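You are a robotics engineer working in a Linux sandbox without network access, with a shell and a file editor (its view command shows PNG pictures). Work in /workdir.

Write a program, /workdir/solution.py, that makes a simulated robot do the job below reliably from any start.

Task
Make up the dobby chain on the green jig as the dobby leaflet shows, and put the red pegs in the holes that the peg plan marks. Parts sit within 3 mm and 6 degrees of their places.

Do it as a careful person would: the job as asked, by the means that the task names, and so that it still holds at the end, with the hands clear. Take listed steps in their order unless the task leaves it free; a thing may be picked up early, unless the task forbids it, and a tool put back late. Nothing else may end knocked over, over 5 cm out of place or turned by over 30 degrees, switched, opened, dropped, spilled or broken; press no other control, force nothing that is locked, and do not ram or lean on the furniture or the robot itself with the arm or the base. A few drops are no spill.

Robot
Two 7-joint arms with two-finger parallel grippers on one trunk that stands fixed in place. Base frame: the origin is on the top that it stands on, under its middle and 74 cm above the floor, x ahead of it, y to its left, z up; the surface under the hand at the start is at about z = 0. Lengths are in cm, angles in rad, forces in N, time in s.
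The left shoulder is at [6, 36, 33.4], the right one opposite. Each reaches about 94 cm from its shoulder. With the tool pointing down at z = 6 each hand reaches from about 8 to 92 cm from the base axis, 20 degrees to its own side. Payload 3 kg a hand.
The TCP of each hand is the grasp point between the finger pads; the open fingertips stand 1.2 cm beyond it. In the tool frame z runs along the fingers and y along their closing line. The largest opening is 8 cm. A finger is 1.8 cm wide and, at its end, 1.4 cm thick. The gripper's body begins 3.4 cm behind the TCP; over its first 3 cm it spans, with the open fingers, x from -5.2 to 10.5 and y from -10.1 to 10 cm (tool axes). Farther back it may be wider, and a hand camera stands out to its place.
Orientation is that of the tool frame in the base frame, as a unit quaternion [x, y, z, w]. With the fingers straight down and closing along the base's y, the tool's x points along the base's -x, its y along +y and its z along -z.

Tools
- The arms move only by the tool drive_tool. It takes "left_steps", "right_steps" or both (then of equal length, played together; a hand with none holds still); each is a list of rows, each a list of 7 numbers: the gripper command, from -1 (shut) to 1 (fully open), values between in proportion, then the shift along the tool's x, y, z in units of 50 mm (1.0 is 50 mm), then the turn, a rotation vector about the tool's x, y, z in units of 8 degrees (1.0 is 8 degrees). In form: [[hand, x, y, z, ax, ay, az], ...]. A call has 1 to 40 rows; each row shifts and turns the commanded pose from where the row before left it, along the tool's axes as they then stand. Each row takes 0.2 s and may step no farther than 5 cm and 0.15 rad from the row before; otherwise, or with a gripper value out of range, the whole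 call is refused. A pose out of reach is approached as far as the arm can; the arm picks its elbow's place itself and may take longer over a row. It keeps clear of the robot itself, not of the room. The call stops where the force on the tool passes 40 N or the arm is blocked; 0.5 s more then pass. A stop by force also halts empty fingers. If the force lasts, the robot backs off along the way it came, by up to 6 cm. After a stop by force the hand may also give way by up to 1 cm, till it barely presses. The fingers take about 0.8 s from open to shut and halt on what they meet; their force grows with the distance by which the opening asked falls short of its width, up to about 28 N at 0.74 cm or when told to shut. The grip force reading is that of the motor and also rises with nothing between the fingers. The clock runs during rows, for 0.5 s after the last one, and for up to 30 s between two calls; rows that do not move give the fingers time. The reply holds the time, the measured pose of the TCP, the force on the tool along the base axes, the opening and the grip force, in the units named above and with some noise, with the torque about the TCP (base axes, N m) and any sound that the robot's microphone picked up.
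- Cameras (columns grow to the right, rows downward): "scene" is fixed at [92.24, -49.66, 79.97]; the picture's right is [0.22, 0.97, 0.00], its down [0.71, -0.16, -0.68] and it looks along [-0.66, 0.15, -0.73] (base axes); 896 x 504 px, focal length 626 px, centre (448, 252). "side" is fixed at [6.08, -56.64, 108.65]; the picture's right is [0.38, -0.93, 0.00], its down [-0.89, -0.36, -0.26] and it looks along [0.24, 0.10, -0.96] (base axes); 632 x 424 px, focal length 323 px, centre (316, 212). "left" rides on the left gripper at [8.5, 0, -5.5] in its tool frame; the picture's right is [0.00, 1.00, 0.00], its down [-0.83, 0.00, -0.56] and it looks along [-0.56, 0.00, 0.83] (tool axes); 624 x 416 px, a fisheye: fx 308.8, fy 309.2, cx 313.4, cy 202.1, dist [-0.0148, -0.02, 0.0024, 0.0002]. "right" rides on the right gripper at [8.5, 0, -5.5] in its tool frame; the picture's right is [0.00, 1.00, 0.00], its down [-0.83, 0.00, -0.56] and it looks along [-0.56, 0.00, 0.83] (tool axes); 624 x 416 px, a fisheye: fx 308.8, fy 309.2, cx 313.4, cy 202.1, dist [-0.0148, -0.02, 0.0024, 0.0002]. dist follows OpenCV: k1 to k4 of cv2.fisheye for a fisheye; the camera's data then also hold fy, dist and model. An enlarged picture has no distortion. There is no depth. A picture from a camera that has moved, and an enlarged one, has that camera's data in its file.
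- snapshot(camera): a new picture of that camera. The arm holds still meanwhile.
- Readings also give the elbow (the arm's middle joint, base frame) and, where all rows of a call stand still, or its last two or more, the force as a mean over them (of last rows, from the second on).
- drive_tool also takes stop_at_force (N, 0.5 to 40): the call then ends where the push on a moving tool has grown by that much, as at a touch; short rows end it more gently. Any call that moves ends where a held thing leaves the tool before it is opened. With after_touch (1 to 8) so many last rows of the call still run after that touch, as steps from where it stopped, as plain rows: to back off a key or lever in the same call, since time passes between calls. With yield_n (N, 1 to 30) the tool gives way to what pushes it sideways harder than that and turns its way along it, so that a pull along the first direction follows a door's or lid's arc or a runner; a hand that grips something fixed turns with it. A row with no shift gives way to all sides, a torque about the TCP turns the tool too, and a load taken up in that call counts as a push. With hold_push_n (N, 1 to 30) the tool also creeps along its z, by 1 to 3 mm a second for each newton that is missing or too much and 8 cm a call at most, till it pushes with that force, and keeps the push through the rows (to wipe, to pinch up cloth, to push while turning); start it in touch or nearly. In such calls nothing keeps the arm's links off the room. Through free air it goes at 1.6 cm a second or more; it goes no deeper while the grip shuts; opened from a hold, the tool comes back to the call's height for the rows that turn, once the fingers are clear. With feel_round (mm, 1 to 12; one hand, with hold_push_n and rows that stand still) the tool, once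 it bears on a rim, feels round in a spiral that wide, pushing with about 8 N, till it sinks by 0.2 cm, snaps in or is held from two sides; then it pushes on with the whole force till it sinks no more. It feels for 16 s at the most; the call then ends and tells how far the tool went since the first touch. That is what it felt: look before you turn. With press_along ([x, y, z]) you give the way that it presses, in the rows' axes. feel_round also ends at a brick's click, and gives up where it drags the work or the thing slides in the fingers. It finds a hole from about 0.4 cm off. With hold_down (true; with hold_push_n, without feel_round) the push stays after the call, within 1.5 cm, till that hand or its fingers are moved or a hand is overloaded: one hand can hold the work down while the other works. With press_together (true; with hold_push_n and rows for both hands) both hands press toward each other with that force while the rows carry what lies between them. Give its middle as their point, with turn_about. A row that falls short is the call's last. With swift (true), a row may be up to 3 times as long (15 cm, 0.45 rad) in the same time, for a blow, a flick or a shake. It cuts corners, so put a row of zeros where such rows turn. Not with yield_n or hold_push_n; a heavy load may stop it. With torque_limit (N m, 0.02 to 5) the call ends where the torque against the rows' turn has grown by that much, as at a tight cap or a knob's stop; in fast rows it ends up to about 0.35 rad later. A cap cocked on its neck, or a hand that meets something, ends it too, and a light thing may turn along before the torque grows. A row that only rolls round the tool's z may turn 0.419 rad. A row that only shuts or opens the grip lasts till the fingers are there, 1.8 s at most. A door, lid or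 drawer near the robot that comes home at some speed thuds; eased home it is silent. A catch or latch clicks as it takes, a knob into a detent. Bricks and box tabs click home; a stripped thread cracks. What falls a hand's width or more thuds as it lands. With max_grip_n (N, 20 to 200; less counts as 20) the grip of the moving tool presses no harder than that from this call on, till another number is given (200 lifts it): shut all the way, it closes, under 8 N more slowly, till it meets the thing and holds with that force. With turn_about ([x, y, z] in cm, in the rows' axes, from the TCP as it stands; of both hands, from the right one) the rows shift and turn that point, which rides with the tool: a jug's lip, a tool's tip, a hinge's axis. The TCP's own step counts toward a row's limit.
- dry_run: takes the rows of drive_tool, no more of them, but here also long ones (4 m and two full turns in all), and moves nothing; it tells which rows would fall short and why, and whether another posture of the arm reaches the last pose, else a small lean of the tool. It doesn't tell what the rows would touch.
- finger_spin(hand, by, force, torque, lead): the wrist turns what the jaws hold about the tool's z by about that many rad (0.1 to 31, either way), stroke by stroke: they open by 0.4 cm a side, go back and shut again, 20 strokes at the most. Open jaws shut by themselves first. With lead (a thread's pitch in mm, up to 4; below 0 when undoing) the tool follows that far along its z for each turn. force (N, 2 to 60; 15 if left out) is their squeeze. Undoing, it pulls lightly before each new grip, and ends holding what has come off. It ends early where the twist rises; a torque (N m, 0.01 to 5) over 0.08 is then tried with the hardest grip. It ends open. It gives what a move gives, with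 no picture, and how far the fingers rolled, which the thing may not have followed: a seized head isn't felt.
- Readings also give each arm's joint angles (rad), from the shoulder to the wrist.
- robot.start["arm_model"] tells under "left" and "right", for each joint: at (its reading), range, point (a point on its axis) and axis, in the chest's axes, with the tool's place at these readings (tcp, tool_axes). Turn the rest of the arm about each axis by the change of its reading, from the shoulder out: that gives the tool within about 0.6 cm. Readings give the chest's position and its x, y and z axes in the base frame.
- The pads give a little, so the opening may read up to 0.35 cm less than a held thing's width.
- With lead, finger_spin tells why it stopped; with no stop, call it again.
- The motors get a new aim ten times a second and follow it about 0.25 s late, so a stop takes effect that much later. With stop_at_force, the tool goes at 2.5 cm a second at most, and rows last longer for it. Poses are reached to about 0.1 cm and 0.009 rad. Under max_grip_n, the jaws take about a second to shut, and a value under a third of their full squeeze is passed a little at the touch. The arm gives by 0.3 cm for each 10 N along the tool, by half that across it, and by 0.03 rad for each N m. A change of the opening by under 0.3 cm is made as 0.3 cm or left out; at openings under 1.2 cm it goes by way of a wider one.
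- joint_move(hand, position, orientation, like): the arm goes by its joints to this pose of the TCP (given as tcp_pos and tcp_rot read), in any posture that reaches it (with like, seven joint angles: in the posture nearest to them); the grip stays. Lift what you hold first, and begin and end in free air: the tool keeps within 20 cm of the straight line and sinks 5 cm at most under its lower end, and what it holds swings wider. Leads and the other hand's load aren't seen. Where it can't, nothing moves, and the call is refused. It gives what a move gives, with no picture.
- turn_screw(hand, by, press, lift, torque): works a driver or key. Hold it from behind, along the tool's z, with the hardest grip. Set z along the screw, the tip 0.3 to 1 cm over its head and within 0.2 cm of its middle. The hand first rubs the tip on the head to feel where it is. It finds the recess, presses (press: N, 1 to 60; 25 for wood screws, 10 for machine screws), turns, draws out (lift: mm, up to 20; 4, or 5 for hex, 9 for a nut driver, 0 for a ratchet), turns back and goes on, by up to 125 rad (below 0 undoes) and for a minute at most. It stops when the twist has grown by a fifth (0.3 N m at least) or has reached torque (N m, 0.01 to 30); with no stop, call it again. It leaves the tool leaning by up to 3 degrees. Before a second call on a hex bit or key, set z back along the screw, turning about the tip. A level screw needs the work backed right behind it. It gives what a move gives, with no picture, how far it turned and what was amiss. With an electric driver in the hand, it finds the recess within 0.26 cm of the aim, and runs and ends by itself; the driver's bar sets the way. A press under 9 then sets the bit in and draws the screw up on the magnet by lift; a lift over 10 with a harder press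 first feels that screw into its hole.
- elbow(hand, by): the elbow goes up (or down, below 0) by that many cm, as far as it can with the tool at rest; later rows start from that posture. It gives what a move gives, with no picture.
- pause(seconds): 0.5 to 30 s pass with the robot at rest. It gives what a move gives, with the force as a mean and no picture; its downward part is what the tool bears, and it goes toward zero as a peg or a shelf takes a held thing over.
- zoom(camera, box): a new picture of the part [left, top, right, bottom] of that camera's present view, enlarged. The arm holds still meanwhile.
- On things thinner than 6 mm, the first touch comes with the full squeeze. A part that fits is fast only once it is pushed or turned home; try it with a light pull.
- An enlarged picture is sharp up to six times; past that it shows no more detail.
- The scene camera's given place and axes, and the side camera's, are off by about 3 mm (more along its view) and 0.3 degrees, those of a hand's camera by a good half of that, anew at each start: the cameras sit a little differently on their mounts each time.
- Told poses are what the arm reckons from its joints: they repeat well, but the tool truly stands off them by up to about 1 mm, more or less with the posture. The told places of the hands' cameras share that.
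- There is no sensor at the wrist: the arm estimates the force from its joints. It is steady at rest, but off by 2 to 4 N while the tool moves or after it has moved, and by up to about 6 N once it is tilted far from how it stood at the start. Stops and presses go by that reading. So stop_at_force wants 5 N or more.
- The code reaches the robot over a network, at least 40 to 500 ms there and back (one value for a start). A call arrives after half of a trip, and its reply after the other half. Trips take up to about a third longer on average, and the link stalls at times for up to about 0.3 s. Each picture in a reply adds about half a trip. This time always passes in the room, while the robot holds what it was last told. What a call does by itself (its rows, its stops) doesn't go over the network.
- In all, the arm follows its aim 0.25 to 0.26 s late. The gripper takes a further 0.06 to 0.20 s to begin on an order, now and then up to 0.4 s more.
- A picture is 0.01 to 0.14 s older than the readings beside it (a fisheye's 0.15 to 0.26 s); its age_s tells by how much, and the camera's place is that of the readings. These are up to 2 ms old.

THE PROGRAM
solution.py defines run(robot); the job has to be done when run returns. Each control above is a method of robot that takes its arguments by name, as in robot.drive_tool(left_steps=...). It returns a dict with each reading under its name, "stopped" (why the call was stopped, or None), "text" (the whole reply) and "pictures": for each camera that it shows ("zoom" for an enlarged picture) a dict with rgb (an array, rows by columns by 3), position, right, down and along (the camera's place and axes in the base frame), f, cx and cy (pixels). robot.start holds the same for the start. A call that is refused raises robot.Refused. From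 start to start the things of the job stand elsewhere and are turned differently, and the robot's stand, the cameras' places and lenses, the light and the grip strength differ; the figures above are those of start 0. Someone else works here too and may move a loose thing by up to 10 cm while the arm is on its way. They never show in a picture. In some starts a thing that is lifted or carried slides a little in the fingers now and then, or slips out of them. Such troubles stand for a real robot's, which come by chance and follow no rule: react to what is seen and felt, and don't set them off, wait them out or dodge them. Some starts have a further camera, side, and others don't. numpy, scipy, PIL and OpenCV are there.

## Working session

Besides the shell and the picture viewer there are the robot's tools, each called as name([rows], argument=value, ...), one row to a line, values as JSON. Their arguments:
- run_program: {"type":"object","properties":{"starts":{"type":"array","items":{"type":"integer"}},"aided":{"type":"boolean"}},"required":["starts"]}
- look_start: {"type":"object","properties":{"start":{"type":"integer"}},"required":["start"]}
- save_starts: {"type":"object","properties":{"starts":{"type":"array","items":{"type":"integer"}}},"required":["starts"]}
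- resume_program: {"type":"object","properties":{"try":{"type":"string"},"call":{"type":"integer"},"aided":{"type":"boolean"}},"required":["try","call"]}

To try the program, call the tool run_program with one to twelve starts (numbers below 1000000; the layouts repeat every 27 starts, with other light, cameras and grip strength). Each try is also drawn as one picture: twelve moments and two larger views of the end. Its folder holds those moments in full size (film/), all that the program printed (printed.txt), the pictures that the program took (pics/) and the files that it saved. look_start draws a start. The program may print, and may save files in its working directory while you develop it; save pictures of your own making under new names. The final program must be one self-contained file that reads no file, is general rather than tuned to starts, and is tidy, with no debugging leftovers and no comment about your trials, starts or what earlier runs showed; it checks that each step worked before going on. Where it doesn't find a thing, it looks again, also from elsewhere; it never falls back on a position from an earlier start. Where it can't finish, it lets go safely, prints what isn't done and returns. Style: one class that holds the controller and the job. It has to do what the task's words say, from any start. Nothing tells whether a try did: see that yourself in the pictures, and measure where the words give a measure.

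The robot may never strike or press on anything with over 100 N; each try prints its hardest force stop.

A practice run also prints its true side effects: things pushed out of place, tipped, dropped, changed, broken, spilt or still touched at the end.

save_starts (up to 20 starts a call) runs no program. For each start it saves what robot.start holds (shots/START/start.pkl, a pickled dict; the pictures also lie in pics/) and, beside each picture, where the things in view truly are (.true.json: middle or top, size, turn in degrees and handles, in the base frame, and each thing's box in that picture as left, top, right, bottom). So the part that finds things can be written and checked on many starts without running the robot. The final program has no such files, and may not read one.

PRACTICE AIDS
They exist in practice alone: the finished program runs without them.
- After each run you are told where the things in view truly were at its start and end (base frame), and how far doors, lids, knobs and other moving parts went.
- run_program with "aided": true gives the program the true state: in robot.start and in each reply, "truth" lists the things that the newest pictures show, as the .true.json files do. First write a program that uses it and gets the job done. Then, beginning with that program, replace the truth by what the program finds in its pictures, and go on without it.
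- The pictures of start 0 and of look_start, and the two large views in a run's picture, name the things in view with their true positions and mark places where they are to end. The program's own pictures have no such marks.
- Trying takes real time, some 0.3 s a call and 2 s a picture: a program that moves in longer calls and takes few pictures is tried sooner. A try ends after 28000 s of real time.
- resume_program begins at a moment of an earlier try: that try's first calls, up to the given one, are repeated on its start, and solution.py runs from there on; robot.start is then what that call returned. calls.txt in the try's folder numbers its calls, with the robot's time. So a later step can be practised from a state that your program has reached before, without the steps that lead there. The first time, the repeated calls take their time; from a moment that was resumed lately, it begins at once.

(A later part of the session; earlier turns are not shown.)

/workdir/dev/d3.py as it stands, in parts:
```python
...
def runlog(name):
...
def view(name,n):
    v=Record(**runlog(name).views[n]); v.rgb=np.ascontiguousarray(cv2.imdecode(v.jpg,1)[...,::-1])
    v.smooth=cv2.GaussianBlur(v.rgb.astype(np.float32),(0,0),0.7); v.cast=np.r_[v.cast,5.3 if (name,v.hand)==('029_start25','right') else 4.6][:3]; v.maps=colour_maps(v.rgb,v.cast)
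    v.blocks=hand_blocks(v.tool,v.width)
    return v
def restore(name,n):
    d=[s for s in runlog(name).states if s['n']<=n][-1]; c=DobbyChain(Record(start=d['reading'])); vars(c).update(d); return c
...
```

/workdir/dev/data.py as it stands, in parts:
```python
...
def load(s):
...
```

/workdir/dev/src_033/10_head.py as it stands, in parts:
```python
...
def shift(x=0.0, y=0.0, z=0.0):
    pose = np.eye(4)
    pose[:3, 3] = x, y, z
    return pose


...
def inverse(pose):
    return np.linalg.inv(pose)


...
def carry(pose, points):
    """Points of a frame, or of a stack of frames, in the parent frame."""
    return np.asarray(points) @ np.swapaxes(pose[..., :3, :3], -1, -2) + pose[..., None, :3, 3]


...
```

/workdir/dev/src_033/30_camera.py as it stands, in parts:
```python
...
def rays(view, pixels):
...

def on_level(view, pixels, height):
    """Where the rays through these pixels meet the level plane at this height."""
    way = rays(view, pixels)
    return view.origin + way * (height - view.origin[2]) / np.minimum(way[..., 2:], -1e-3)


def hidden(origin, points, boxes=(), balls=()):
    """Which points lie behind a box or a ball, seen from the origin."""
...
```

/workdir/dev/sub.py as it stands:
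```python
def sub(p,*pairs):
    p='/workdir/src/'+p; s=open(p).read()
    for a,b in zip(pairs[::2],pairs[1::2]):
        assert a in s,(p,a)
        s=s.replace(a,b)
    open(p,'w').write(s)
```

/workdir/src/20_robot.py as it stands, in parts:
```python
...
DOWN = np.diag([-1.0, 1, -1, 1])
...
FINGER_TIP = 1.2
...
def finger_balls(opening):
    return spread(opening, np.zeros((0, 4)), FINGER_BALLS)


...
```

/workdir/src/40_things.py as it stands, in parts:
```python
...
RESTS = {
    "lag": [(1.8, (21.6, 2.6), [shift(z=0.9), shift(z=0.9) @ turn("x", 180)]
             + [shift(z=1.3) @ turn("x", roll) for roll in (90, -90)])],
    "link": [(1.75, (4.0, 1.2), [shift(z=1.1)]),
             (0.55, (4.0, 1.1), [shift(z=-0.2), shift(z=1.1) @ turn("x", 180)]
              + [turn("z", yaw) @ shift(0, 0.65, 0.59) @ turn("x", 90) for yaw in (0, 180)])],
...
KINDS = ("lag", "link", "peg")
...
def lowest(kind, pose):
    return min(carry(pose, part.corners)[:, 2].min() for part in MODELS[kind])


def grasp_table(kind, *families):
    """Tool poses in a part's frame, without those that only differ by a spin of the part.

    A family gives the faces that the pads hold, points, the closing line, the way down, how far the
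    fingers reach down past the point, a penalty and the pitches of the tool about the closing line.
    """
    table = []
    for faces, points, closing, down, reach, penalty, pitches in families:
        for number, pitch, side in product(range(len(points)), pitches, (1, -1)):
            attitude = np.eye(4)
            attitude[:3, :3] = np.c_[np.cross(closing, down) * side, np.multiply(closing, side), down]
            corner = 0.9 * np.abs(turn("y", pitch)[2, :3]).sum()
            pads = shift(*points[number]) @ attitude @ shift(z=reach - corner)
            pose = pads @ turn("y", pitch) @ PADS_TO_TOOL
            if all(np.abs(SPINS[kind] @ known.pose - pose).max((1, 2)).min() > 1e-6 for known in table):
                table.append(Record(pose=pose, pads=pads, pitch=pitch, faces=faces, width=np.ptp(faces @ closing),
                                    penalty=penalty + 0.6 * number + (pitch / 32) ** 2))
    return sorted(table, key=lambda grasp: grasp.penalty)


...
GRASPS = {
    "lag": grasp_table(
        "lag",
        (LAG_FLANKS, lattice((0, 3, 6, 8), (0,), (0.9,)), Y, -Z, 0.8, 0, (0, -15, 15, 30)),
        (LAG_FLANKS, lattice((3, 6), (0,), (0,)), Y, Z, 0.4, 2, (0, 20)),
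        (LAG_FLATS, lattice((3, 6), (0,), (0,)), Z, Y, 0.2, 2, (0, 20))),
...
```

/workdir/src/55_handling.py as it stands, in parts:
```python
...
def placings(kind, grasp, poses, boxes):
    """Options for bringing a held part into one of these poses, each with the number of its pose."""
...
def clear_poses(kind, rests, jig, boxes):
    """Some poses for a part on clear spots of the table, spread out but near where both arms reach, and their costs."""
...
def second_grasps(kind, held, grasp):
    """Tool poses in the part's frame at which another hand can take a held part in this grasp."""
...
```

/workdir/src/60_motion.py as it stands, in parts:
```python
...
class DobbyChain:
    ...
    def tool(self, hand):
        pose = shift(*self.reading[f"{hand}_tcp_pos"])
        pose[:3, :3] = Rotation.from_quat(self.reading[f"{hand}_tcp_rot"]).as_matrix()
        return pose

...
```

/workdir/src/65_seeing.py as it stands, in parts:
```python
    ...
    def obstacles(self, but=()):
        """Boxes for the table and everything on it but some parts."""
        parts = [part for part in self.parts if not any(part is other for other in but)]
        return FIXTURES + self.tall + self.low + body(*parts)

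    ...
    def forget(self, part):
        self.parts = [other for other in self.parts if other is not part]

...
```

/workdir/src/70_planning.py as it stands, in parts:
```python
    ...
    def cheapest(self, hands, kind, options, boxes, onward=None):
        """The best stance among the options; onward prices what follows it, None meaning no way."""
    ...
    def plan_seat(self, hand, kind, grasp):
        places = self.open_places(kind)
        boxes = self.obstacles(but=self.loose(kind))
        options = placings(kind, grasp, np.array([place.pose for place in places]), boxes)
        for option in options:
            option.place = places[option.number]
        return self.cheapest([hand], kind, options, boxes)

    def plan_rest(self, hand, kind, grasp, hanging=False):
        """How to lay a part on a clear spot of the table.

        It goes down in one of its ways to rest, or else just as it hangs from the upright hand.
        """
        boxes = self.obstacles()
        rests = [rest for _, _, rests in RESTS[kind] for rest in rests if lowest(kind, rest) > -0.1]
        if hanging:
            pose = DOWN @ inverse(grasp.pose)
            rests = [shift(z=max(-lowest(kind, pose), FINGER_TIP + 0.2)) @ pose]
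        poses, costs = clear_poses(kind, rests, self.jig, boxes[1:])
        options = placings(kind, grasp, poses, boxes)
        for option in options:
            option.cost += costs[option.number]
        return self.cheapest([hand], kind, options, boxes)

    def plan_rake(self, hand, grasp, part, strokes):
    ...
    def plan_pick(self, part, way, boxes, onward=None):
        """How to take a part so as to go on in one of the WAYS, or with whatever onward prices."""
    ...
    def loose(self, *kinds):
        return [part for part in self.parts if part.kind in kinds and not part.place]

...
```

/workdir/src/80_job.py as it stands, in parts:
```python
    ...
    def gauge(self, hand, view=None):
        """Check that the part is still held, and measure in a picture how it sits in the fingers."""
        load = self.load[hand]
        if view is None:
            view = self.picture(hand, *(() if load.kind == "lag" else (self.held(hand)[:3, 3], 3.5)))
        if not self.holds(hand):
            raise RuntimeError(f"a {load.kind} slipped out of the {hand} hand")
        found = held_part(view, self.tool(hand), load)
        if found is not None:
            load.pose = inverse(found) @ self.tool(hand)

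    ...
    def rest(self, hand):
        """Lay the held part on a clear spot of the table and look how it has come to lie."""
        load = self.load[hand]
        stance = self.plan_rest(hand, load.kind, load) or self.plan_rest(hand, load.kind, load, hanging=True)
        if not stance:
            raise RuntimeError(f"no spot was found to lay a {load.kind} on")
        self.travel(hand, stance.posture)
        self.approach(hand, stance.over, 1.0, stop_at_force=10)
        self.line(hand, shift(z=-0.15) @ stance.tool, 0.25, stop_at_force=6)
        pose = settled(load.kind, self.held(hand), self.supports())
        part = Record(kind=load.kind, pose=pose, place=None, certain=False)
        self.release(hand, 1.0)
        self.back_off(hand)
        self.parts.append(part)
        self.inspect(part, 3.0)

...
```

```bash
cd /workdir && cp -r src dev/src_035 && cat > /tmp/e.py <<'E'
exec(open('dev/sub.py').read())
sub('70_planning.py',
'''    def plan_rest(self, hand, kind, grasp, hanging=False):
        """How to lay a part on a clear spot of the table.

        It goes down in one of its ways to rest, or else just as it hangs from the upright hand.
        """
        boxes = self.obstacles()
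        rests = [rest for _, _, rests in RESTS[kind] for rest in rests if lowest(kind, rest) > -0.1]
        if hanging:
            pose = DOWN @ inverse(grasp.pose)
            rests = [shift(z=max(-lowest(kind, pose), FINGER_TIP + 0.2)) @ pose]
        poses, costs = clear_poses(kind, rests, self.jig, boxes[1:])
        options = placings(kind, grasp, poses, boxes)
        for option in options:
            option.cost += costs[option.number]
        return self.cheapest([hand], kind, options, boxes)
''','''    def rest_options(self, kind, grasp, rests):
        poses, costs = clear_poses(kind, rests, self.jig, self.obstacles()[1:])
        options = placings(kind, grasp, poses, self.obstacles())
        for option in options:
            option.cost += costs[option.number]
        return options

    def plan_rest(self, hand, kind, grasp):
        return self.cheapest([hand], kind, self.rest_options(kind, grasp, TABLE_RESTS[kind]), self.obstacles())

    def choose_rest(self, hand):
        """How to lay the held part on the table, if possible so that it can go from there straight to its place.

        Where the grasp allows none of its ways to rest, it goes down as it hangs from the upright hand.
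        """
        load, boxes, self.known = self.load[hand], self.obstacles(), {}
        kind, hanging = load.kind, DOWN @ inverse(load.pose)
        for rests in (TABLE_RESTS[kind], [shift(z=max(-lowest(kind, hanging), FINGER_TIP + 0.2)) @ hanging]):
            options, stances = self.rest_options(kind, load, rests), []
            while len(stances) < 10 and (stance := self.cheapest([hand], kind, options, boxes)):
                if self.plan_pick(Record(kind=kind, pose=stance.tool @ inverse(load.pose)), "seat", boxes):
                    return stance
                stances.append(stance)
                options = [option for option in options if option.number != stance.number]
            if stances:
                return stances[self.random.integers(min(len(stances), 4))]
        raise RuntimeError(f"no spot was found to lay a {kind} on")
''',
'''np.array([place.pose for place in places]), boxes)''','''np.reshape([place.pose for place in places], (-1, 4, 4)), boxes)''')
sub('40_things.py','''def grasp_table(kind''','''TABLE_RESTS = {kind: [rest for _, _, rests in RESTS[kind] for rest in rests if lowest(kind, rest) > -0.1]
               for kind in KINDS}


def grasp_table(kind''')
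sub('80_job.py','''        load = self.load[hand]
        stance = self.plan_rest(hand, load.kind, load) or self.plan_rest(hand, load.kind, load, hanging=True)
        if not stance:
            raise RuntimeError(f"no spot was found to lay a {load.kind} on")
''','''        load, stance = self.load[hand], self.choose_rest(hand)
        tips = carry(stance.tool, finger_balls(stance.opening)[:, :3])[:, 2].min()
''','''shift(z=-0.15) @ stance.tool, 0.25''','''shift(z=max(-0.15, 0.15 - tips)) @ stance.tool, 0.25''')
sub('30_camera.py','''def on_level(view, pixels, height):
    """Where the rays through these pixels meet the level plane at this height."""
    way = rays(view, pixels)
    return view.origin + way * (height - view.origin[2]) / np.minimum(way[..., 2:], -1e-3)


''','')
E
python3 /tmp/e.py; grep -n "rays(" src/*.py dev/d3.py dev/data.py dev/dbg.py; grep -n "plan_rest\|on_level" dev/dbg.py dev/d3.py dev/data.py
cat > dev/p10.py <<'E'
# choose_rest for logged loads: p10.py RUN:state:view
exec(open('/workdir/dev/d3.py').read())
np.set_printoptions(precision=2,suppress=True,linewidth=200)
for a in sys.argv[1:]:
    name,n,m=a.split(':'); c=restore(name,int(n)); v=runlog(name).views[int(m)]; hand=v['hand']; load=v['load']; c.load[hand]=load
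    P=v['tool']@inverse(load.pose); c.forget(min(c.loose(load.kind),key=lambda p:np.linalg.norm(p.pose[:2,3]-P[:2,3])))
    t=time.time(); st=c.choose_rest(hand); R=st.tool@inverse(load.pose)
    print(a,load.kind,R[:3,3],'z',R[:3,2],f'{time.time()-t:.1f}s','seat',bool(c.plan_pick(Record(kind=load.kind,pose=R),'seat',c.obstacles())))
    if load.kind=='peg': print('   second grasps',[(g.width,g.pitch,len(second_grasps('peg',load,g))) for g in GRASPS['peg'] if g.pose[2,2]<-0.5 and len(second_grasps('peg',load,g))])
E
python3 dev/p10.py 035_start2028:1284:1296 035_start2028:1125:1140 035_start2028:1157:1168 035_start2030:560:569
```

```text
src/30_camera.py:27:def rays(view, pixels):
035_start2028:1284:1296 peg [42.42 13.31  0.6 ] z [0. 1. 0.] 6.2s seat False
   second grasps [(np.float64(1.2), 46, 1), (np.float64(1.2), 40, 2), (np.float64(1.2), 50, 2)]
035_start2028:1125:1140 peg [12.4   7.8   1.43] z [-0.    0.7   0.72] 1.4s seat True
   second grasps [(np.float64(1.2), 40, 1), (np.float64(1.2), 50, 1), (np.float64(0.7), 40, 2)]
035_start2028:1157:1168 peg [42.42 13.31  0.6 ] z [0. 1. 0.] 7.8s seat False
   second grasps [(np.float64(1.2), 40, 2), (np.float64(1.2), 50, 2)]
035_start2030:560:569 peg [17.46 14.87  0.6 ] z [ 0. -1.  0.] 4.4s seat True
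   second grasps [(np.float64(1.2), 15, 2), (np.float64(1.2), -20, 2), (np.float64(1.2), -30, 2), (np.float64(1.2), 30, 2), (np.float64(1.2), 42, 2), (np.float64(1.2), 20, 2), (np.float64(1.2), 38, 2), (np.float64(1.2), 49, 2), (np.float64(1.2), 46, 2), (np.float64(1.2), 54, 2), (np.float64(1.2), 40, 2), (np.float64(1.2), 54, 2)]
```

```bash
cd /workdir && wc -l src/*.py && cat src/70_planning.py
```

```text
   113 src/10_head.py
   234 src/20_robot.py
   139 src/30_camera.py
   196 src/40_things.py
   313 src/50_finding.py
   245 src/55_handling.py
   184 src/60_motion.py
   200 src/65_seeing.py
   203 src/70_planning.py
   380 src/80_job.py
  2207 total
    # ------------------------------------------------------------ choosing how to move a part

    def stance(self, hand, kind, option, boxes):
        """A tool option with the way in to it and a posture to start from, or None."""
        tool, bulk = option.tool, laden(kind, option.grasp)
        if not len(postures_for(hand, tool)):
            return None
        over = shift(z=3.8) @ tool
        rise = max(HOVER_HEIGHT - (carry(over, bulk[:, :3])[:, 2] - bulk[:, 3]).min(), 2.5)
        drawn = between(tool, shift(*option.draw) @ tool, 4 if option.draw.any() else 1)
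        balls = hand_balls(option.opening)
        slants = [np.zeros(2), unit((self.jig - tool)[:2, 3]), 1.3 * unit(from_column(tool[:3, 3]))]
        for slant in slants + ([-unit(tool[:2, 2])] if tool[2, 2] > -0.97 else []):
            hover = shift(*rise * slant, rise) @ over
            path = np.concatenate([between(hover, over, 3), between(over, tool, 3)[1:2], drawn[1:]])
            if clearance(path, balls, boxes).min() < 0:
                continue
            starts = self.free_postures(hand, hover, bulk)
            starts = postures = np.vstack([starts[:3], starts[3::len(starts) // 6 + 1]])
            for pose in (*path[1:3], *drawn):
                postures = follow(hand, postures, pose)
                reached = np.isfinite(postures[:, 0])
                if reached.any():
                    reached[reached] = self.room(hand, postures[reached], PALM_BALLS, close=True,
                                                 opening=min(option.opening + 1, 8)) > 0
                starts, postures = starts[reached], postures[reached]
            if len(starts):
                strain = np.maximum(awkwardness(starts), awkwardness(postures))
                return Record(**vars(option), hand=hand, over=over, posture=starts[strain.argmin()],
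                              strain=0.5 * strain.min())
        return None

    def cheapest(self, hands, kind, options, boxes, onward=None):
        """The best stance among the options; onward prices what follows it, None meaning no way."""
        def guess(hand, option):
            shunned = sum(failed == hand and np.abs(tool - option.tool)[:3, :3].max() < 0.3
                          and np.abs(tool - option.tool).max() < 1.5 for failed, tool in self.setbacks)
            return (option.cost + option.grasp.penalty + reach_cost(hand, option.tool)
                    + 0.3 * (hand != self.active) + 3 * shunned)

        found, barred = [], set()
        ranked = sorted(((guess(*pair), *pair) for pair in product(hands, options)), key=lambda entry: entry[0])
        for price, hand, option in ranked[:500]:
            if len(found) >= 5 or any(price > best.price - 1.0 for best in found):
                break
            stance = (hand, id(option.grasp)) not in barred and self.stance(hand, kind, option, boxes)
            if stance:
                rest = onward(hand, option.grasp) if onward else Record(price=0.0)
                if rest is None:
                    barred.add((hand, id(option.grasp)))
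                else:
                    stance.price = price + stance.strain + rest.price
                    found.append(stance)
        return min(found, key=lambda best: best.price, default=None)

    def way_on(self, hand, kind, grasp, way):
        """The plan for going on in one of the WAYS with a part held like this, or None."""
        key = hand, id(grasp), way
            planner = {"seat": self.plan_seat, "pass": self.plan_pass, "rest": self.plan_rest}[way]
            self.known[key] = planner(hand, kind, grasp)

    def plan_seat(self, hand, kind, grasp):
        places = self.open_places(kind)
        boxes = self.obstacles(but=self.loose(kind))
        options = placings(kind, grasp, np.reshape([place.pose for place in places], (-1, 4, 4)), boxes)
        for option in options:
            option.place = places[option.number]
        return self.cheapest([hand], kind, options, boxes)

    def rest_options(self, kind, grasp, rests):
        poses, costs = clear_poses(kind, rests, self.jig, self.obstacles()[1:])
        options = placings(kind, grasp, poses, self.obstacles())
        for option in options:
            option.cost += costs[option.number]
        return options

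    def plan_rest(self, hand, kind, grasp):
        return self.cheapest([hand], kind, self.rest_options(kind, grasp, TABLE_RESTS[kind]), self.obstacles())

    def choose_rest(self, hand):
        """How to lay the held part on the table, if possible so that it can go from there straight to its place.

        Where the grasp allows none of its ways to rest, it goes down as it hangs from the upright hand.
        """
        load, boxes, self.known = self.load[hand], self.obstacles(), {}
        kind, hanging = load.kind, DOWN @ inverse(load.pose)
        for rests in (TABLE_RESTS[kind], [shift(z=max(-lowest(kind, hanging), FINGER_TIP + 0.2)) @ hanging]):
            options, stances = self.rest_options(kind, load, rests), []
            while len(stances) < 10 and (stance := self.cheapest([hand], kind, options, boxes)):
                if self.plan_pick(Record(kind=kind, pose=stance.tool @ inverse(load.pose)), "seat", boxes):
                    return stance
                stances.append(stance)
                options = [option for option in options if option.number != stance.number]
            if stances:
                return stances[self.random.integers(min(len(stances), 4))]
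        raise RuntimeError(f"no spot was found to lay a {kind} on")

    def plan_rake(self, hand, grasp, part, strokes):
        boxes = self.obstacles(but=[part] + self.loose("lag"))
        options = placings("lag", grasp, np.array([stroke.pose for stroke in strokes]), boxes)
        for option in options:
            option.draw, option.cost = strokes[option.number].draw, option.cost + strokes[option.number].cost
        return self.cheapest([hand], "lag", options, boxes)

    def plan_pass(self, giver, kind, held):
        for grasp in GRASPS[kind]:
            tools = second_grasps(kind, held, grasp) if grasp.pose[2, 2] < -0.5 else ()
            rest = len(tools) and self.way_on(OTHER[giver], kind, grasp, "seat")
            for taken in tools if rest else ():
                meeting = self.meeting(giver, kind, held, taken)
                if meeting:
                    meeting.grasp = Record(pose=taken, width=grasp.width)
                    meeting.price = grasp.penalty + rest.price
                    return meeting
        return None

    def meeting(self, giver, kind, held, taken):
        """Postures of both arms from which a part can pass from one to the other, or None."""
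        taker, bulk = OTHER[giver], laden(kind, held)
        spots = [(36, np.clip(self.jig[1, 3] + side, -14, 20), z) for side, z in ((24, 24), (-24, 24), (24, 34))]
        for pose in meeting_poses(giver, held.pose, taken, spots):
            giving, taking = pose @ held.pose, pose @ taken
            for offer in self.free_postures(giver, giving, bulk)[:1]:
                arm = whole_arm(giver, offer, bulk)
                for wait in self.free_postures(taker, taking @ shift(z=-STAND_OFF), COARSE_HAND, arm)[:1]:
                    take, leave = follow(taker, wait, taking), follow(giver, offer, giving @ shift(z=-STAND_OFF))
                    strain = awkwardness(np.vstack([offer, wait, take, leave]))
                    if np.all(strain < 4) and min(
                            self.room(taker, take, COARSE_HAND, arm[:len(ARM_BALLS)], close=True),
                            self.room(giver, offer, COARSE_HAND, whole_arm(taker, take)[:len(ARM_BALLS)], close=True),
                            self.room(giver, leave, COARSE_HAND, whole_arm(taker, take), close=True)) > 0:
                        return Record(offer=offer, wait=wait)
        return None

    def plan_pick(self, part, way, boxes, onward=None):
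        """How to take a part so as to go on in one of the WAYS, or with whatever onward prices."""
        grasps = [grasp for grasp in GRASPS[part.kind] if way != "seat" or grasp.pose[2, 2] < -0.5]
        best = None
        for most in (np.zeros(5), WRIGGLES[way]):
            if best is None or best.gap < 0.4:
                options = [option for grasp in grasps for option in takings(part.kind, grasp, part.pose, boxes, most)]
                best = self.cheapest(HANDS, part.kind, options, boxes,
                                     onward or (lambda hand, grasp: self.way_on(hand, part.kind, grasp, way)))
        return best

    def chain_to_come(self, kinds):
        return body(*[place for kind in kinds for place in self.open_places(kind)])

    def loose(self, *kinds):
        return [part for part in self.parts if part.kind in kinds and not part.place]

    def on_jig(self, part):
        return part.pose[2, 3] > 2 and box_distance(part.pose[None, :3, 3], moved(self.jig, BODIES["jig"][:1]))[0] < 4

    def leeway_of(self, part):
        foot = np.r_[part.pose[:2, 3], lowest(part.kind, part.pose) + 0.4]
        return leeway(foot[None], self.obstacles(but=self.loose(*KINDS)))[0]

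    def stranded(self, part):
        """Whether a loose part is in the way of the growing chain, or is or would be put out of reach."""
        earlier, middle = KINDS[:KINDS.index(part.kind)], part.pose[None, :3, 3]
        if box_distance(middle, moved(self.jig, BODIES["jig"][:1]))[0] > 11 and self.leeway_of(part) > 3:
            return False
        if self.on_jig(part) and self.chain_to_come(earlier):
            return True
        self.known = {}
        soon = self.obstacles(but=[part] + self.loose(*earlier)) + self.chain_to_come(earlier)
        late = self.obstacles(but=self.loose(*KINDS)) + self.chain_to_come([*earlier, part.kind])
        return not (self.plan_pick(part, "seat", soon) or self.plan_pick(part, "rest", late))

    def lightest_stack(self, part, within):
        """The seated lag so near to a part that is the least work to take out, after all that sits in it."""
        stacks = [[other for kind in ("peg", "link") for other in self.parts if other.kind == kind and other.place
                   and any(slot is lag.place.pose for slot, _ in other.place.holes)] + [lag]
                  for lag in self.parts if lag.kind == "lag" and lag.place
                  and box_distance(part.pose[None, :3, 3], body(lag))[0] < within]
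        return min(stacks, key=len, default=[])

    def failures(self, part):
        return sum(np.linalg.norm((tool - part.pose)[:2, 3]) < 2.5 for _, tool in self.setbacks)

    def next_pick(self, kind):
        """The loose part to take next and how, or None.

        What lies on the jig or has to be reached over it goes first, then parts that need a slanted or
        endwise grasp while there is still room round their places; hemmed-in parts and hand-overs wait.
        """
        def turn_of(plan):
            part, stance = plan
            urgent = clearance(stance.tool, PALM_BALLS, self.chain_to_come([kind])) < 0.5
            return (stance.cost - 0.7 * stance.grasp.penalty + 0.3 * (stance.hand != self.active)
                    - 10 * self.on_jig(part) - 6 * urgent + 3 * self.failures(part) + 8 * (not part.certain))

        self.known = {}
        for way in WAYS:
            plans = [(part, self.plan_pick(part, way, self.obstacles(but=[part]))) for part in self.loose(kind)]
            plans = [plan for plan in plans if plan[1]]
            if plans:
                return min(plans, key=turn_of)
        return None
```

```bash
cd /workdir && cat dev/p10.py && cat dev/build.sh && cat dev/sub.py && cat src/40_things.py
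```

```text
# choose_rest for logged loads: p10.py RUN:state:view
exec(open('/workdir/dev/d3.py').read())
np.set_printoptions(precision=2,suppress=True,linewidth=200)
for a in sys.argv[1:]:
    name,n,m=a.split(':'); c=restore(name,int(n)); v=runlog(name).views[int(m)]; hand=v['hand']; load=v['load']; c.load[hand]=load
    P=v['tool']@inverse(load.pose); c.forget(min(c.loose(load.kind),key=lambda p:np.linalg.norm(p.pose[:2,3]-P[:2,3])))
    t=time.time(); st=c.choose_rest(hand); R=st.tool@inverse(load.pose)
    print(a,load.kind,R[:3,3],'z',R[:3,2],f'{time.time()-t:.1f}s','seat',bool(c.plan_pick(Record(kind=load.kind,pose=R),'seat',c.obstacles())))
    if load.kind=='peg': print('   second grasps',[(g.width,g.pitch,len(second_grasps('peg',load,g))) for g in GRASPS['peg'] if g.pose[2,2]<-0.5 and len(second_grasps('peg',load,g))])
#!/bin/bash
cd /workdir; cat src/*.py "$@" > solution.py
def sub(p,*pairs):
    p='/workdir/src/'+p; s=open(p).read()
    for a,b in zip(pairs[::2],pairs[1::2]):
        assert a in s,(p,a)
        s=s.replace(a,b)
    open(p,'w').write(s)
# ---------------------------------------------------------------- the things of the job

def ring(radius, z, x=0.0, y=0.0, count=24):
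    angles = np.linspace(0, 2 * np.pi, count, endpoint=False)
    return np.c_[x + radius * np.cos(angles), y + radius * np.sin(angles), np.full(count, z)]


def piece(colour, spacing, *corners, normal=None):
    """A convex piece of a model; a flat one has a normal and shows only from that side."""
    return Record(colour=colour, spacing=spacing, corners=np.vstack(corners), normal=normal)


def link_rim(z, inset=0.0):
    return np.vstack([ring(0.43 - inset, z, x, y, 16) for x in (-1.59, 1.59) for y in (-0.16, 0.16)])


LAG_HALF = np.array([10.8, 1.3, 0.9])
PEG_HOLES = np.array([7.0, 4.2, 1.4, -1.4, -4.2, -7.0])
PIN_HOLES = lattice((-9.6, 9.6), (-0.7, 0.7))
LAG_HOLES = ([piece("dark", 0.17, ring(0.38, 0.9, x), normal=Z) for x in PEG_HOLES]
             + [piece("dark", 0.15, ring(0.225, 0.9, x, y), normal=Z) for x, y in PIN_HOLES])
LAG_TOP = [piece("wood", 0.3, lattice((-1, 1), (-1, 1), (1,)) * LAG_HALF, normal=Z)] + LAG_HOLES
# Each part has its origin in its middle and z up as it sits in the chain; long parts lie along x.
MODELS = {
    "lag": [piece("wood", 0.6, lattice((-1, 1), (-1, 1), (-1, 1)) * LAG_HALF)] + LAG_HOLES,
    "link": [piece("brass", 0.2, link_rim(0.2), link_rim(1.07), link_rim(1.11, 0.04)),
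             piece("brass", 0.2, link_rim(1.11, 0.02), normal=Z), piece("brass", 0.2, link_rim(0.2), normal=-Z)]
            + [piece("brass", 0.2, lattice((-1.9, 1.9), (0.59 * side,), (0.2, 1.1)), normal=side * Y)
               for side in (-1, 1)]
            + [piece("warm", 0.2, ring(0.185, 0.2, x, 0, 12), ring(0.185, -0.95, x, 0, 12),
                     ring(0.09, -1.1, x, 0, 12)) for x in (-1.5, 1.5)],
    "peg": [piece("red", 0.12, ring(0.6, -0.4), ring(0.6, 1.66), ring(0.55, 1.76), ring(0.44, 1.8)),
            piece("wood", 0.12, ring(0.35, -0.4), ring(0.35, -1.62), ring(0.2, -1.8))],
    "jig": [piece("green", 1.5, lattice((-11.1, 9.4), (-12.2, 12.2), (0, 1.8))),
            piece("pale", 0.4, lattice((-10.9, -9.05), (-10, 10), (1.8,)), normal=Z)],
    "rack": [piece("brown", 0.8, lattice((-10.5, 10.5), (-3.95, 3.95), (0, 2.3)))]}
# A card's origin is under the middle of its lower edge; x runs back and the face leans that way.
CARD_FACE = shift(z=0.3) @ turn("y", -60)
CARD_SIZES = {"leaflet": (29.7, 42.0), "plan": (20.4, 19.4)}
MODELS.update({name: [piece("pale", 0.8, carry(CARD_FACE, lattice((0, high), (-wide / 2, wide / 2), (0, -0.1))))]
               for name, (high, wide) in CARD_SIZES.items()})
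# The marks of the peg plan: rows from the numbers upward, columns 1 to 6.
PLAN_MARKS = carry(CARD_FACE, lattice(4.8 + 3.47 * np.arange(4), 2.76 * (2.5 - np.arange(6)), (0,)))
# The finger pads of the open hand as its camera sees them, traced on the planes of their faces.
PAD_OUTLINE = np.array([(-0.86, -0.61), (0.79, -1.48), (2.31, -1.48), (2.31, -0.31), (0.74, 1.04),
                        (-0.31, 1.07), (-0.79, 0.79), (-0.89, 0.24)])
PAD_OFFSET = {"right": 0.0, "left": 0.09}
PADS = [piece("dark", 0.15, np.insert(PAD_OUTLINE, 1, side * 4.0, 1)) for side in (-1, 1)]

SLOTS = np.array([-6.6, -2.2, 2.2, 6.6])
BODIES = {
    "lag": [box(np.eye(4), LAG_HALF, 0.4)],
    "link": [block((-2, 2), (-0.6, 0.6), (0.2, 1.1), 0.2), block((-1.75, 1.75), (-0.3, 0.3), (-1.1, 0.6), 0.2)],
    "peg": [block((-0.6, 0.6), (-0.6, 0.6), (-1.9, 2.0), 0.58)],
    "jig": [block((-11.1, 9.4), (-12.2, 12.2), (-1, 1.8)), block((-1.1, 1.1), (-14.2, 14.2), (-1, 0.3)),
            block((-0.5, 0.5), (-13.7, 13.7), (-1, 0.7)),
            block((-8.6, 8.6), (10.9, 12.2), (0, 2.8)), block((-8.6, 8.6), (-12.2, -10.9), (0, 2.8))]
           + [block((x - 0.85, x + 0.85), (y - 1.2, y + 1.2), (0, 2.6))
              for x in (-8.5, -4.4, 0, 4.4, 8.5) for y in (-9.2, 9.2)],
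    "rack": [block((-10.6, 10.6), (-4.05, 4.05), (-1, 2.35))]}
BODIES.update({name: moved(CARD_FACE, [block((-1, high), (-wide / 2, wide / 2), (-3, 0.05))])
               + [block((1, high * 0.6), (-wide / 2, wide / 2), (-1, 1.5))]
               for name, (high, wide) in CARD_SIZES.items()})

# The ways a part may rest, by the height of its coloured body over the ground: that body's
# footprint and the poses that go with it. A pose that reaches below the ground needs a hole.
RESTS = {
    "lag": [(1.8, (21.6, 2.6), [shift(z=0.9), shift(z=0.9) @ turn("x", 180)]
             + [shift(z=1.3) @ turn("x", roll) for roll in (90, -90)])],
    "link": [(1.75, (4.0, 1.2), [shift(z=1.1)]),
             (0.55, (4.0, 1.1), [shift(z=-0.2), shift(z=1.1) @ turn("x", 180)]
              + [turn("z", yaw) @ shift(0, 0.65, 0.59) @ turn("x", 90) for yaw in (0, 180)])],
    "peg": [(2.0, (1.2, 1.2), [shift(z=1.8), shift(z=0.4)]),
            (0.6, (2.2, 1.2), [turn("z", yaw) @ shift(-0.7, 0, 0.6) @ turn("y", 90) for yaw in (0, 180)])]}
KINDS = ("lag", "link", "peg")
COLOURS = {"lag": "wood", "link": "brass", "peg": "red"}
# Turns that leave a part as it was.
SPINS = {kind: np.array([turn("z", yaw) for yaw in range(0, 360, step)])
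         for kind, step in zip(KINDS, (180, 180, 15))}
# Moves after which a part looks much as before.
LINK_FLIP = shift(z=1.3) @ turn("x", 180)
LOOK_ALIKES = {"lag": [shift(1.4 * n) for n in range(-6, 7) if n], "link": [LINK_FLIP], "peg": []}
# Ways in which a part that is propped on something may lean.
LEANS = {"lag": [],
         "link": [shift(z=0.65) @ turn("x", roll) @ shift(z=-0.65) for roll in (-50, 50)]
                 + [turn("y", -25), turn("y", 25)],
         "peg": [shift(z=0.7) @ turn(axis, lean) @ shift(z=-0.7) for axis in "xy" for lean in (-35, 35)]}
PART_BALLS = {"lag": balls_at(lattice(np.linspace(-10, 10, 11), (0,), (0,)), 1.6),
              "link": balls_at(lattice((-1.3, 0, 1.3), (0,), (-0.4, 0.5)), 0.8),
              "peg": balls_at(lattice((0,), (0,), (-1.2, 0, 1.2)), 0.7)}
# How far a part goes down from where it first meets its slot or holes.
SEAT_DEPTH = {"lag": 0.75, "link": 1.3, "peg": 1.4}


def body(*things):
    """The boxes that some parts, or places for parts, take up."""
    return [b for thing in things for b in moved(thing.pose, BODIES[thing.kind])]


def lowest(kind, pose):
    return min(carry(pose, part.corners)[:, 2].min() for part in MODELS[kind])


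TABLE_RESTS = {kind: [rest for _, _, rests in RESTS[kind] for rest in rests if lowest(kind, rest) > -0.1]
               for kind in KINDS}


def grasp_table(kind, *families):
    """Tool poses in a part's frame, without those that only differ by a spin of the part.

    A family gives the faces that the pads hold, points, the closing line, the way down, how far the
    fingers reach down past the point, a penalty and the pitches of the tool about the closing line.
    """
    table = []
    for faces, points, closing, down, reach, penalty, pitches in families:
        for number, pitch, side in product(range(len(points)), pitches, (1, -1)):
            attitude = np.eye(4)
            attitude[:3, :3] = np.c_[np.cross(closing, down) * side, np.multiply(closing, side), down]
            corner = 0.9 * np.abs(turn("y", pitch)[2, :3]).sum()
            pads = shift(*points[number]) @ attitude @ shift(z=reach - corner)
            pose = pads @ turn("y", pitch) @ PADS_TO_TOOL
            if all(np.abs(SPINS[kind] @ known.pose - pose).max((1, 2)).min() > 1e-6 for known in table):
                table.append(Record(pose=pose, pads=pads, pitch=pitch, faces=faces, width=np.ptp(faces @ closing),
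                                    penalty=penalty + 0.6 * number + (pitch / 32) ** 2))
    return sorted(table, key=lambda grasp: grasp.penalty)


# Points on the pairs of faces by which parts can be held.
LAG_FLANKS = lattice(np.linspace(-10.8, 10.8, 37), (-1.3, 1.3), (-0.9, -0.3, 0.3, 0.9))
LAG_FLATS = lattice(np.linspace(-10.8, 10.8, 37), (-1.3, -0.45, 0.45, 1.3), (-0.9, 0.9))
LINK_FLANKS = lattice(np.linspace(-1.6, 1.6, 9), (-0.575, 0.575), (0.2, 0.65, 1.1))
LINK_ENDS = lattice((-2, 2), (-0.1, 0.1), (0.2, 0.65, 1.1))
LINK_FLATS = lattice(np.linspace(-1.2, 1.2, 7), (-0.5, 0, 0.5), (0.25, 1.1))
PEG_HEAD = lattice((0,), (-0.6, 0.6), np.linspace(-0.4, 1.7, 8))
PEG_SHANK = lattice((0,), (-0.35, 0.35), np.linspace(-1.6, -0.8, 5))
PEG_ENDS = lattice((0,), (0,), (-1.8, 1.8))
GRASPS = {
    "lag": grasp_table(
        "lag",
        (LAG_FLANKS, lattice((0, 3, 6, 8), (0,), (0.9,)), Y, -Z, 0.8, 0, (0, -15, 15, 30)),
        (LAG_FLANKS, lattice((3, 6), (0,), (0,)), Y, Z, 0.4, 2, (0, 20)),
        (LAG_FLATS, lattice((3, 6), (0,), (0,)), Z, Y, 0.2, 2, (0, 20))),
    "link": grasp_table(
        "link",
        (LINK_FLANKS, lattice((0, 0.5, 1.05), (0,), (1.1,)), Y, -Z, 0.72, 0, (0, -15, 15, 30, 44)),
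        (LINK_FLANKS, lattice((1.05, 0), (0,), (1.1,)), Y, Z, -0.15, 2.5, (0, -15, 20, 40)),
        (LINK_FLANKS, lattice((1.05, 1.7), (0,), (1.1,)), Y, Z, -0.42, 5, (0,)),
        (LINK_FLANKS, lattice((2,), (0,), (0.68,)), Y, -X, 0.85, 3, (0,)),
        (LINK_ENDS, lattice((0,), (0, 0.5), (1.1,)), X, -Z, 0.72, 2, (0, -15, 15, 30, 44)),
        (LINK_ENDS, lattice((0,), (0, 0.5), (1.1,)), X, Z, -0.15, 1.5, (0, -15, 20, 40)),
        (LINK_ENDS, lattice((0,), (0,), (0.68, 0.2, 1.15)), X, Y, 0.43, 1.5, (0, -15, 20, 40)),
        (LINK_FLATS, lattice((0,), (0,), (0.68,)), Z, Y, 0.43, 2, (0, -15, 20))),
    "peg": grasp_table(
        "peg",
        (PEG_HEAD, lattice((0,), (0,), (1.8,)), Y, -Z, 1.5, 0, (0, -20, -30, 15, 30, 42, 49, 54)),
        (PEG_HEAD, lattice((0,), (0,), (1.8,)), Y, -Z, 0.9, 1.5, (0, 20, 40)),
        (PEG_HEAD, lattice((0,), (0,), (1.1,)), Y, X, 0.46, 0.5, (38, 46, 54)),
        (PEG_HEAD, lattice((0,), (0,), (-0.3,)), Y, X, 0.46, 2, (0, -15, 20, 40, 50)),
        (PEG_SHANK, lattice((0,), (0,), (-1.6,)), Y, X, 0.46, 6, (0, -15, -20, 40)),
        (PEG_ENDS, lattice((0,), (0,), (0,)), Z, X, 0.46, 3.5, (0, 20, 40, 50)))}


def chain_places(jig, marks):
    """Where the parts belong, each with the slots and spots of the holes that take it."""
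    slots = [jig @ shift(x, 0, 2.7) @ turn("z", 90) for x in SLOTS]
    places = [("lag", slot, []) for slot in slots]
    for end, row in product((9.6, -9.6), range(3)):
        places.append(("link", jig @ shift(SLOTS[row] + 2.2, end, 3.4),
                       [(slots[row], (end, -0.7, 0.9)), (slots[row + 1], (end, 0.7, 0.9))]))
    for row, column in np.argwhere(marks):
        places.append(("peg", jig @ shift(SLOTS[row], PEG_HOLES[column], 4.0),
                       [(slots[row], (PEG_HOLES[column], 0, 0.9))]))
    return [Record(kind=kind, pose=pose, holes=holes) for kind, pose, holes in places]


def aligned(kind, pose, like):
    """The pose of a part, spun so as to be as near to another as it can."""
    spun = pose @ SPINS[kind]
    return spun[np.argmax((spun[:, :3, :3] * like[:3, :3]).sum((1, 2)))]


def sits_in(place, pose):
    way, spin = difference(place.pose, aligned(place.kind, pose, place.pose))
    askew = np.linalg.norm(spin[:2] if place.kind == "peg" else spin)
    return (np.hypot(*way[:2]) < 0.6 and abs(way[2]) < 0.4 * SEAT_DEPTH[place.kind]
            and askew < (0.04 if place.kind == "lag" else 0.2))


def unmoved(part, pose):
    """Whether a part that is seen in this pose lies as it did."""
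    if part.place:
        return sits_in(part.place, pose)
    before, now = (carry(either, PART_BALLS[part.kind][:, :3]) for either in (part.pose, pose))
    return cdist(before, now).min(1).max() < 0.4
```

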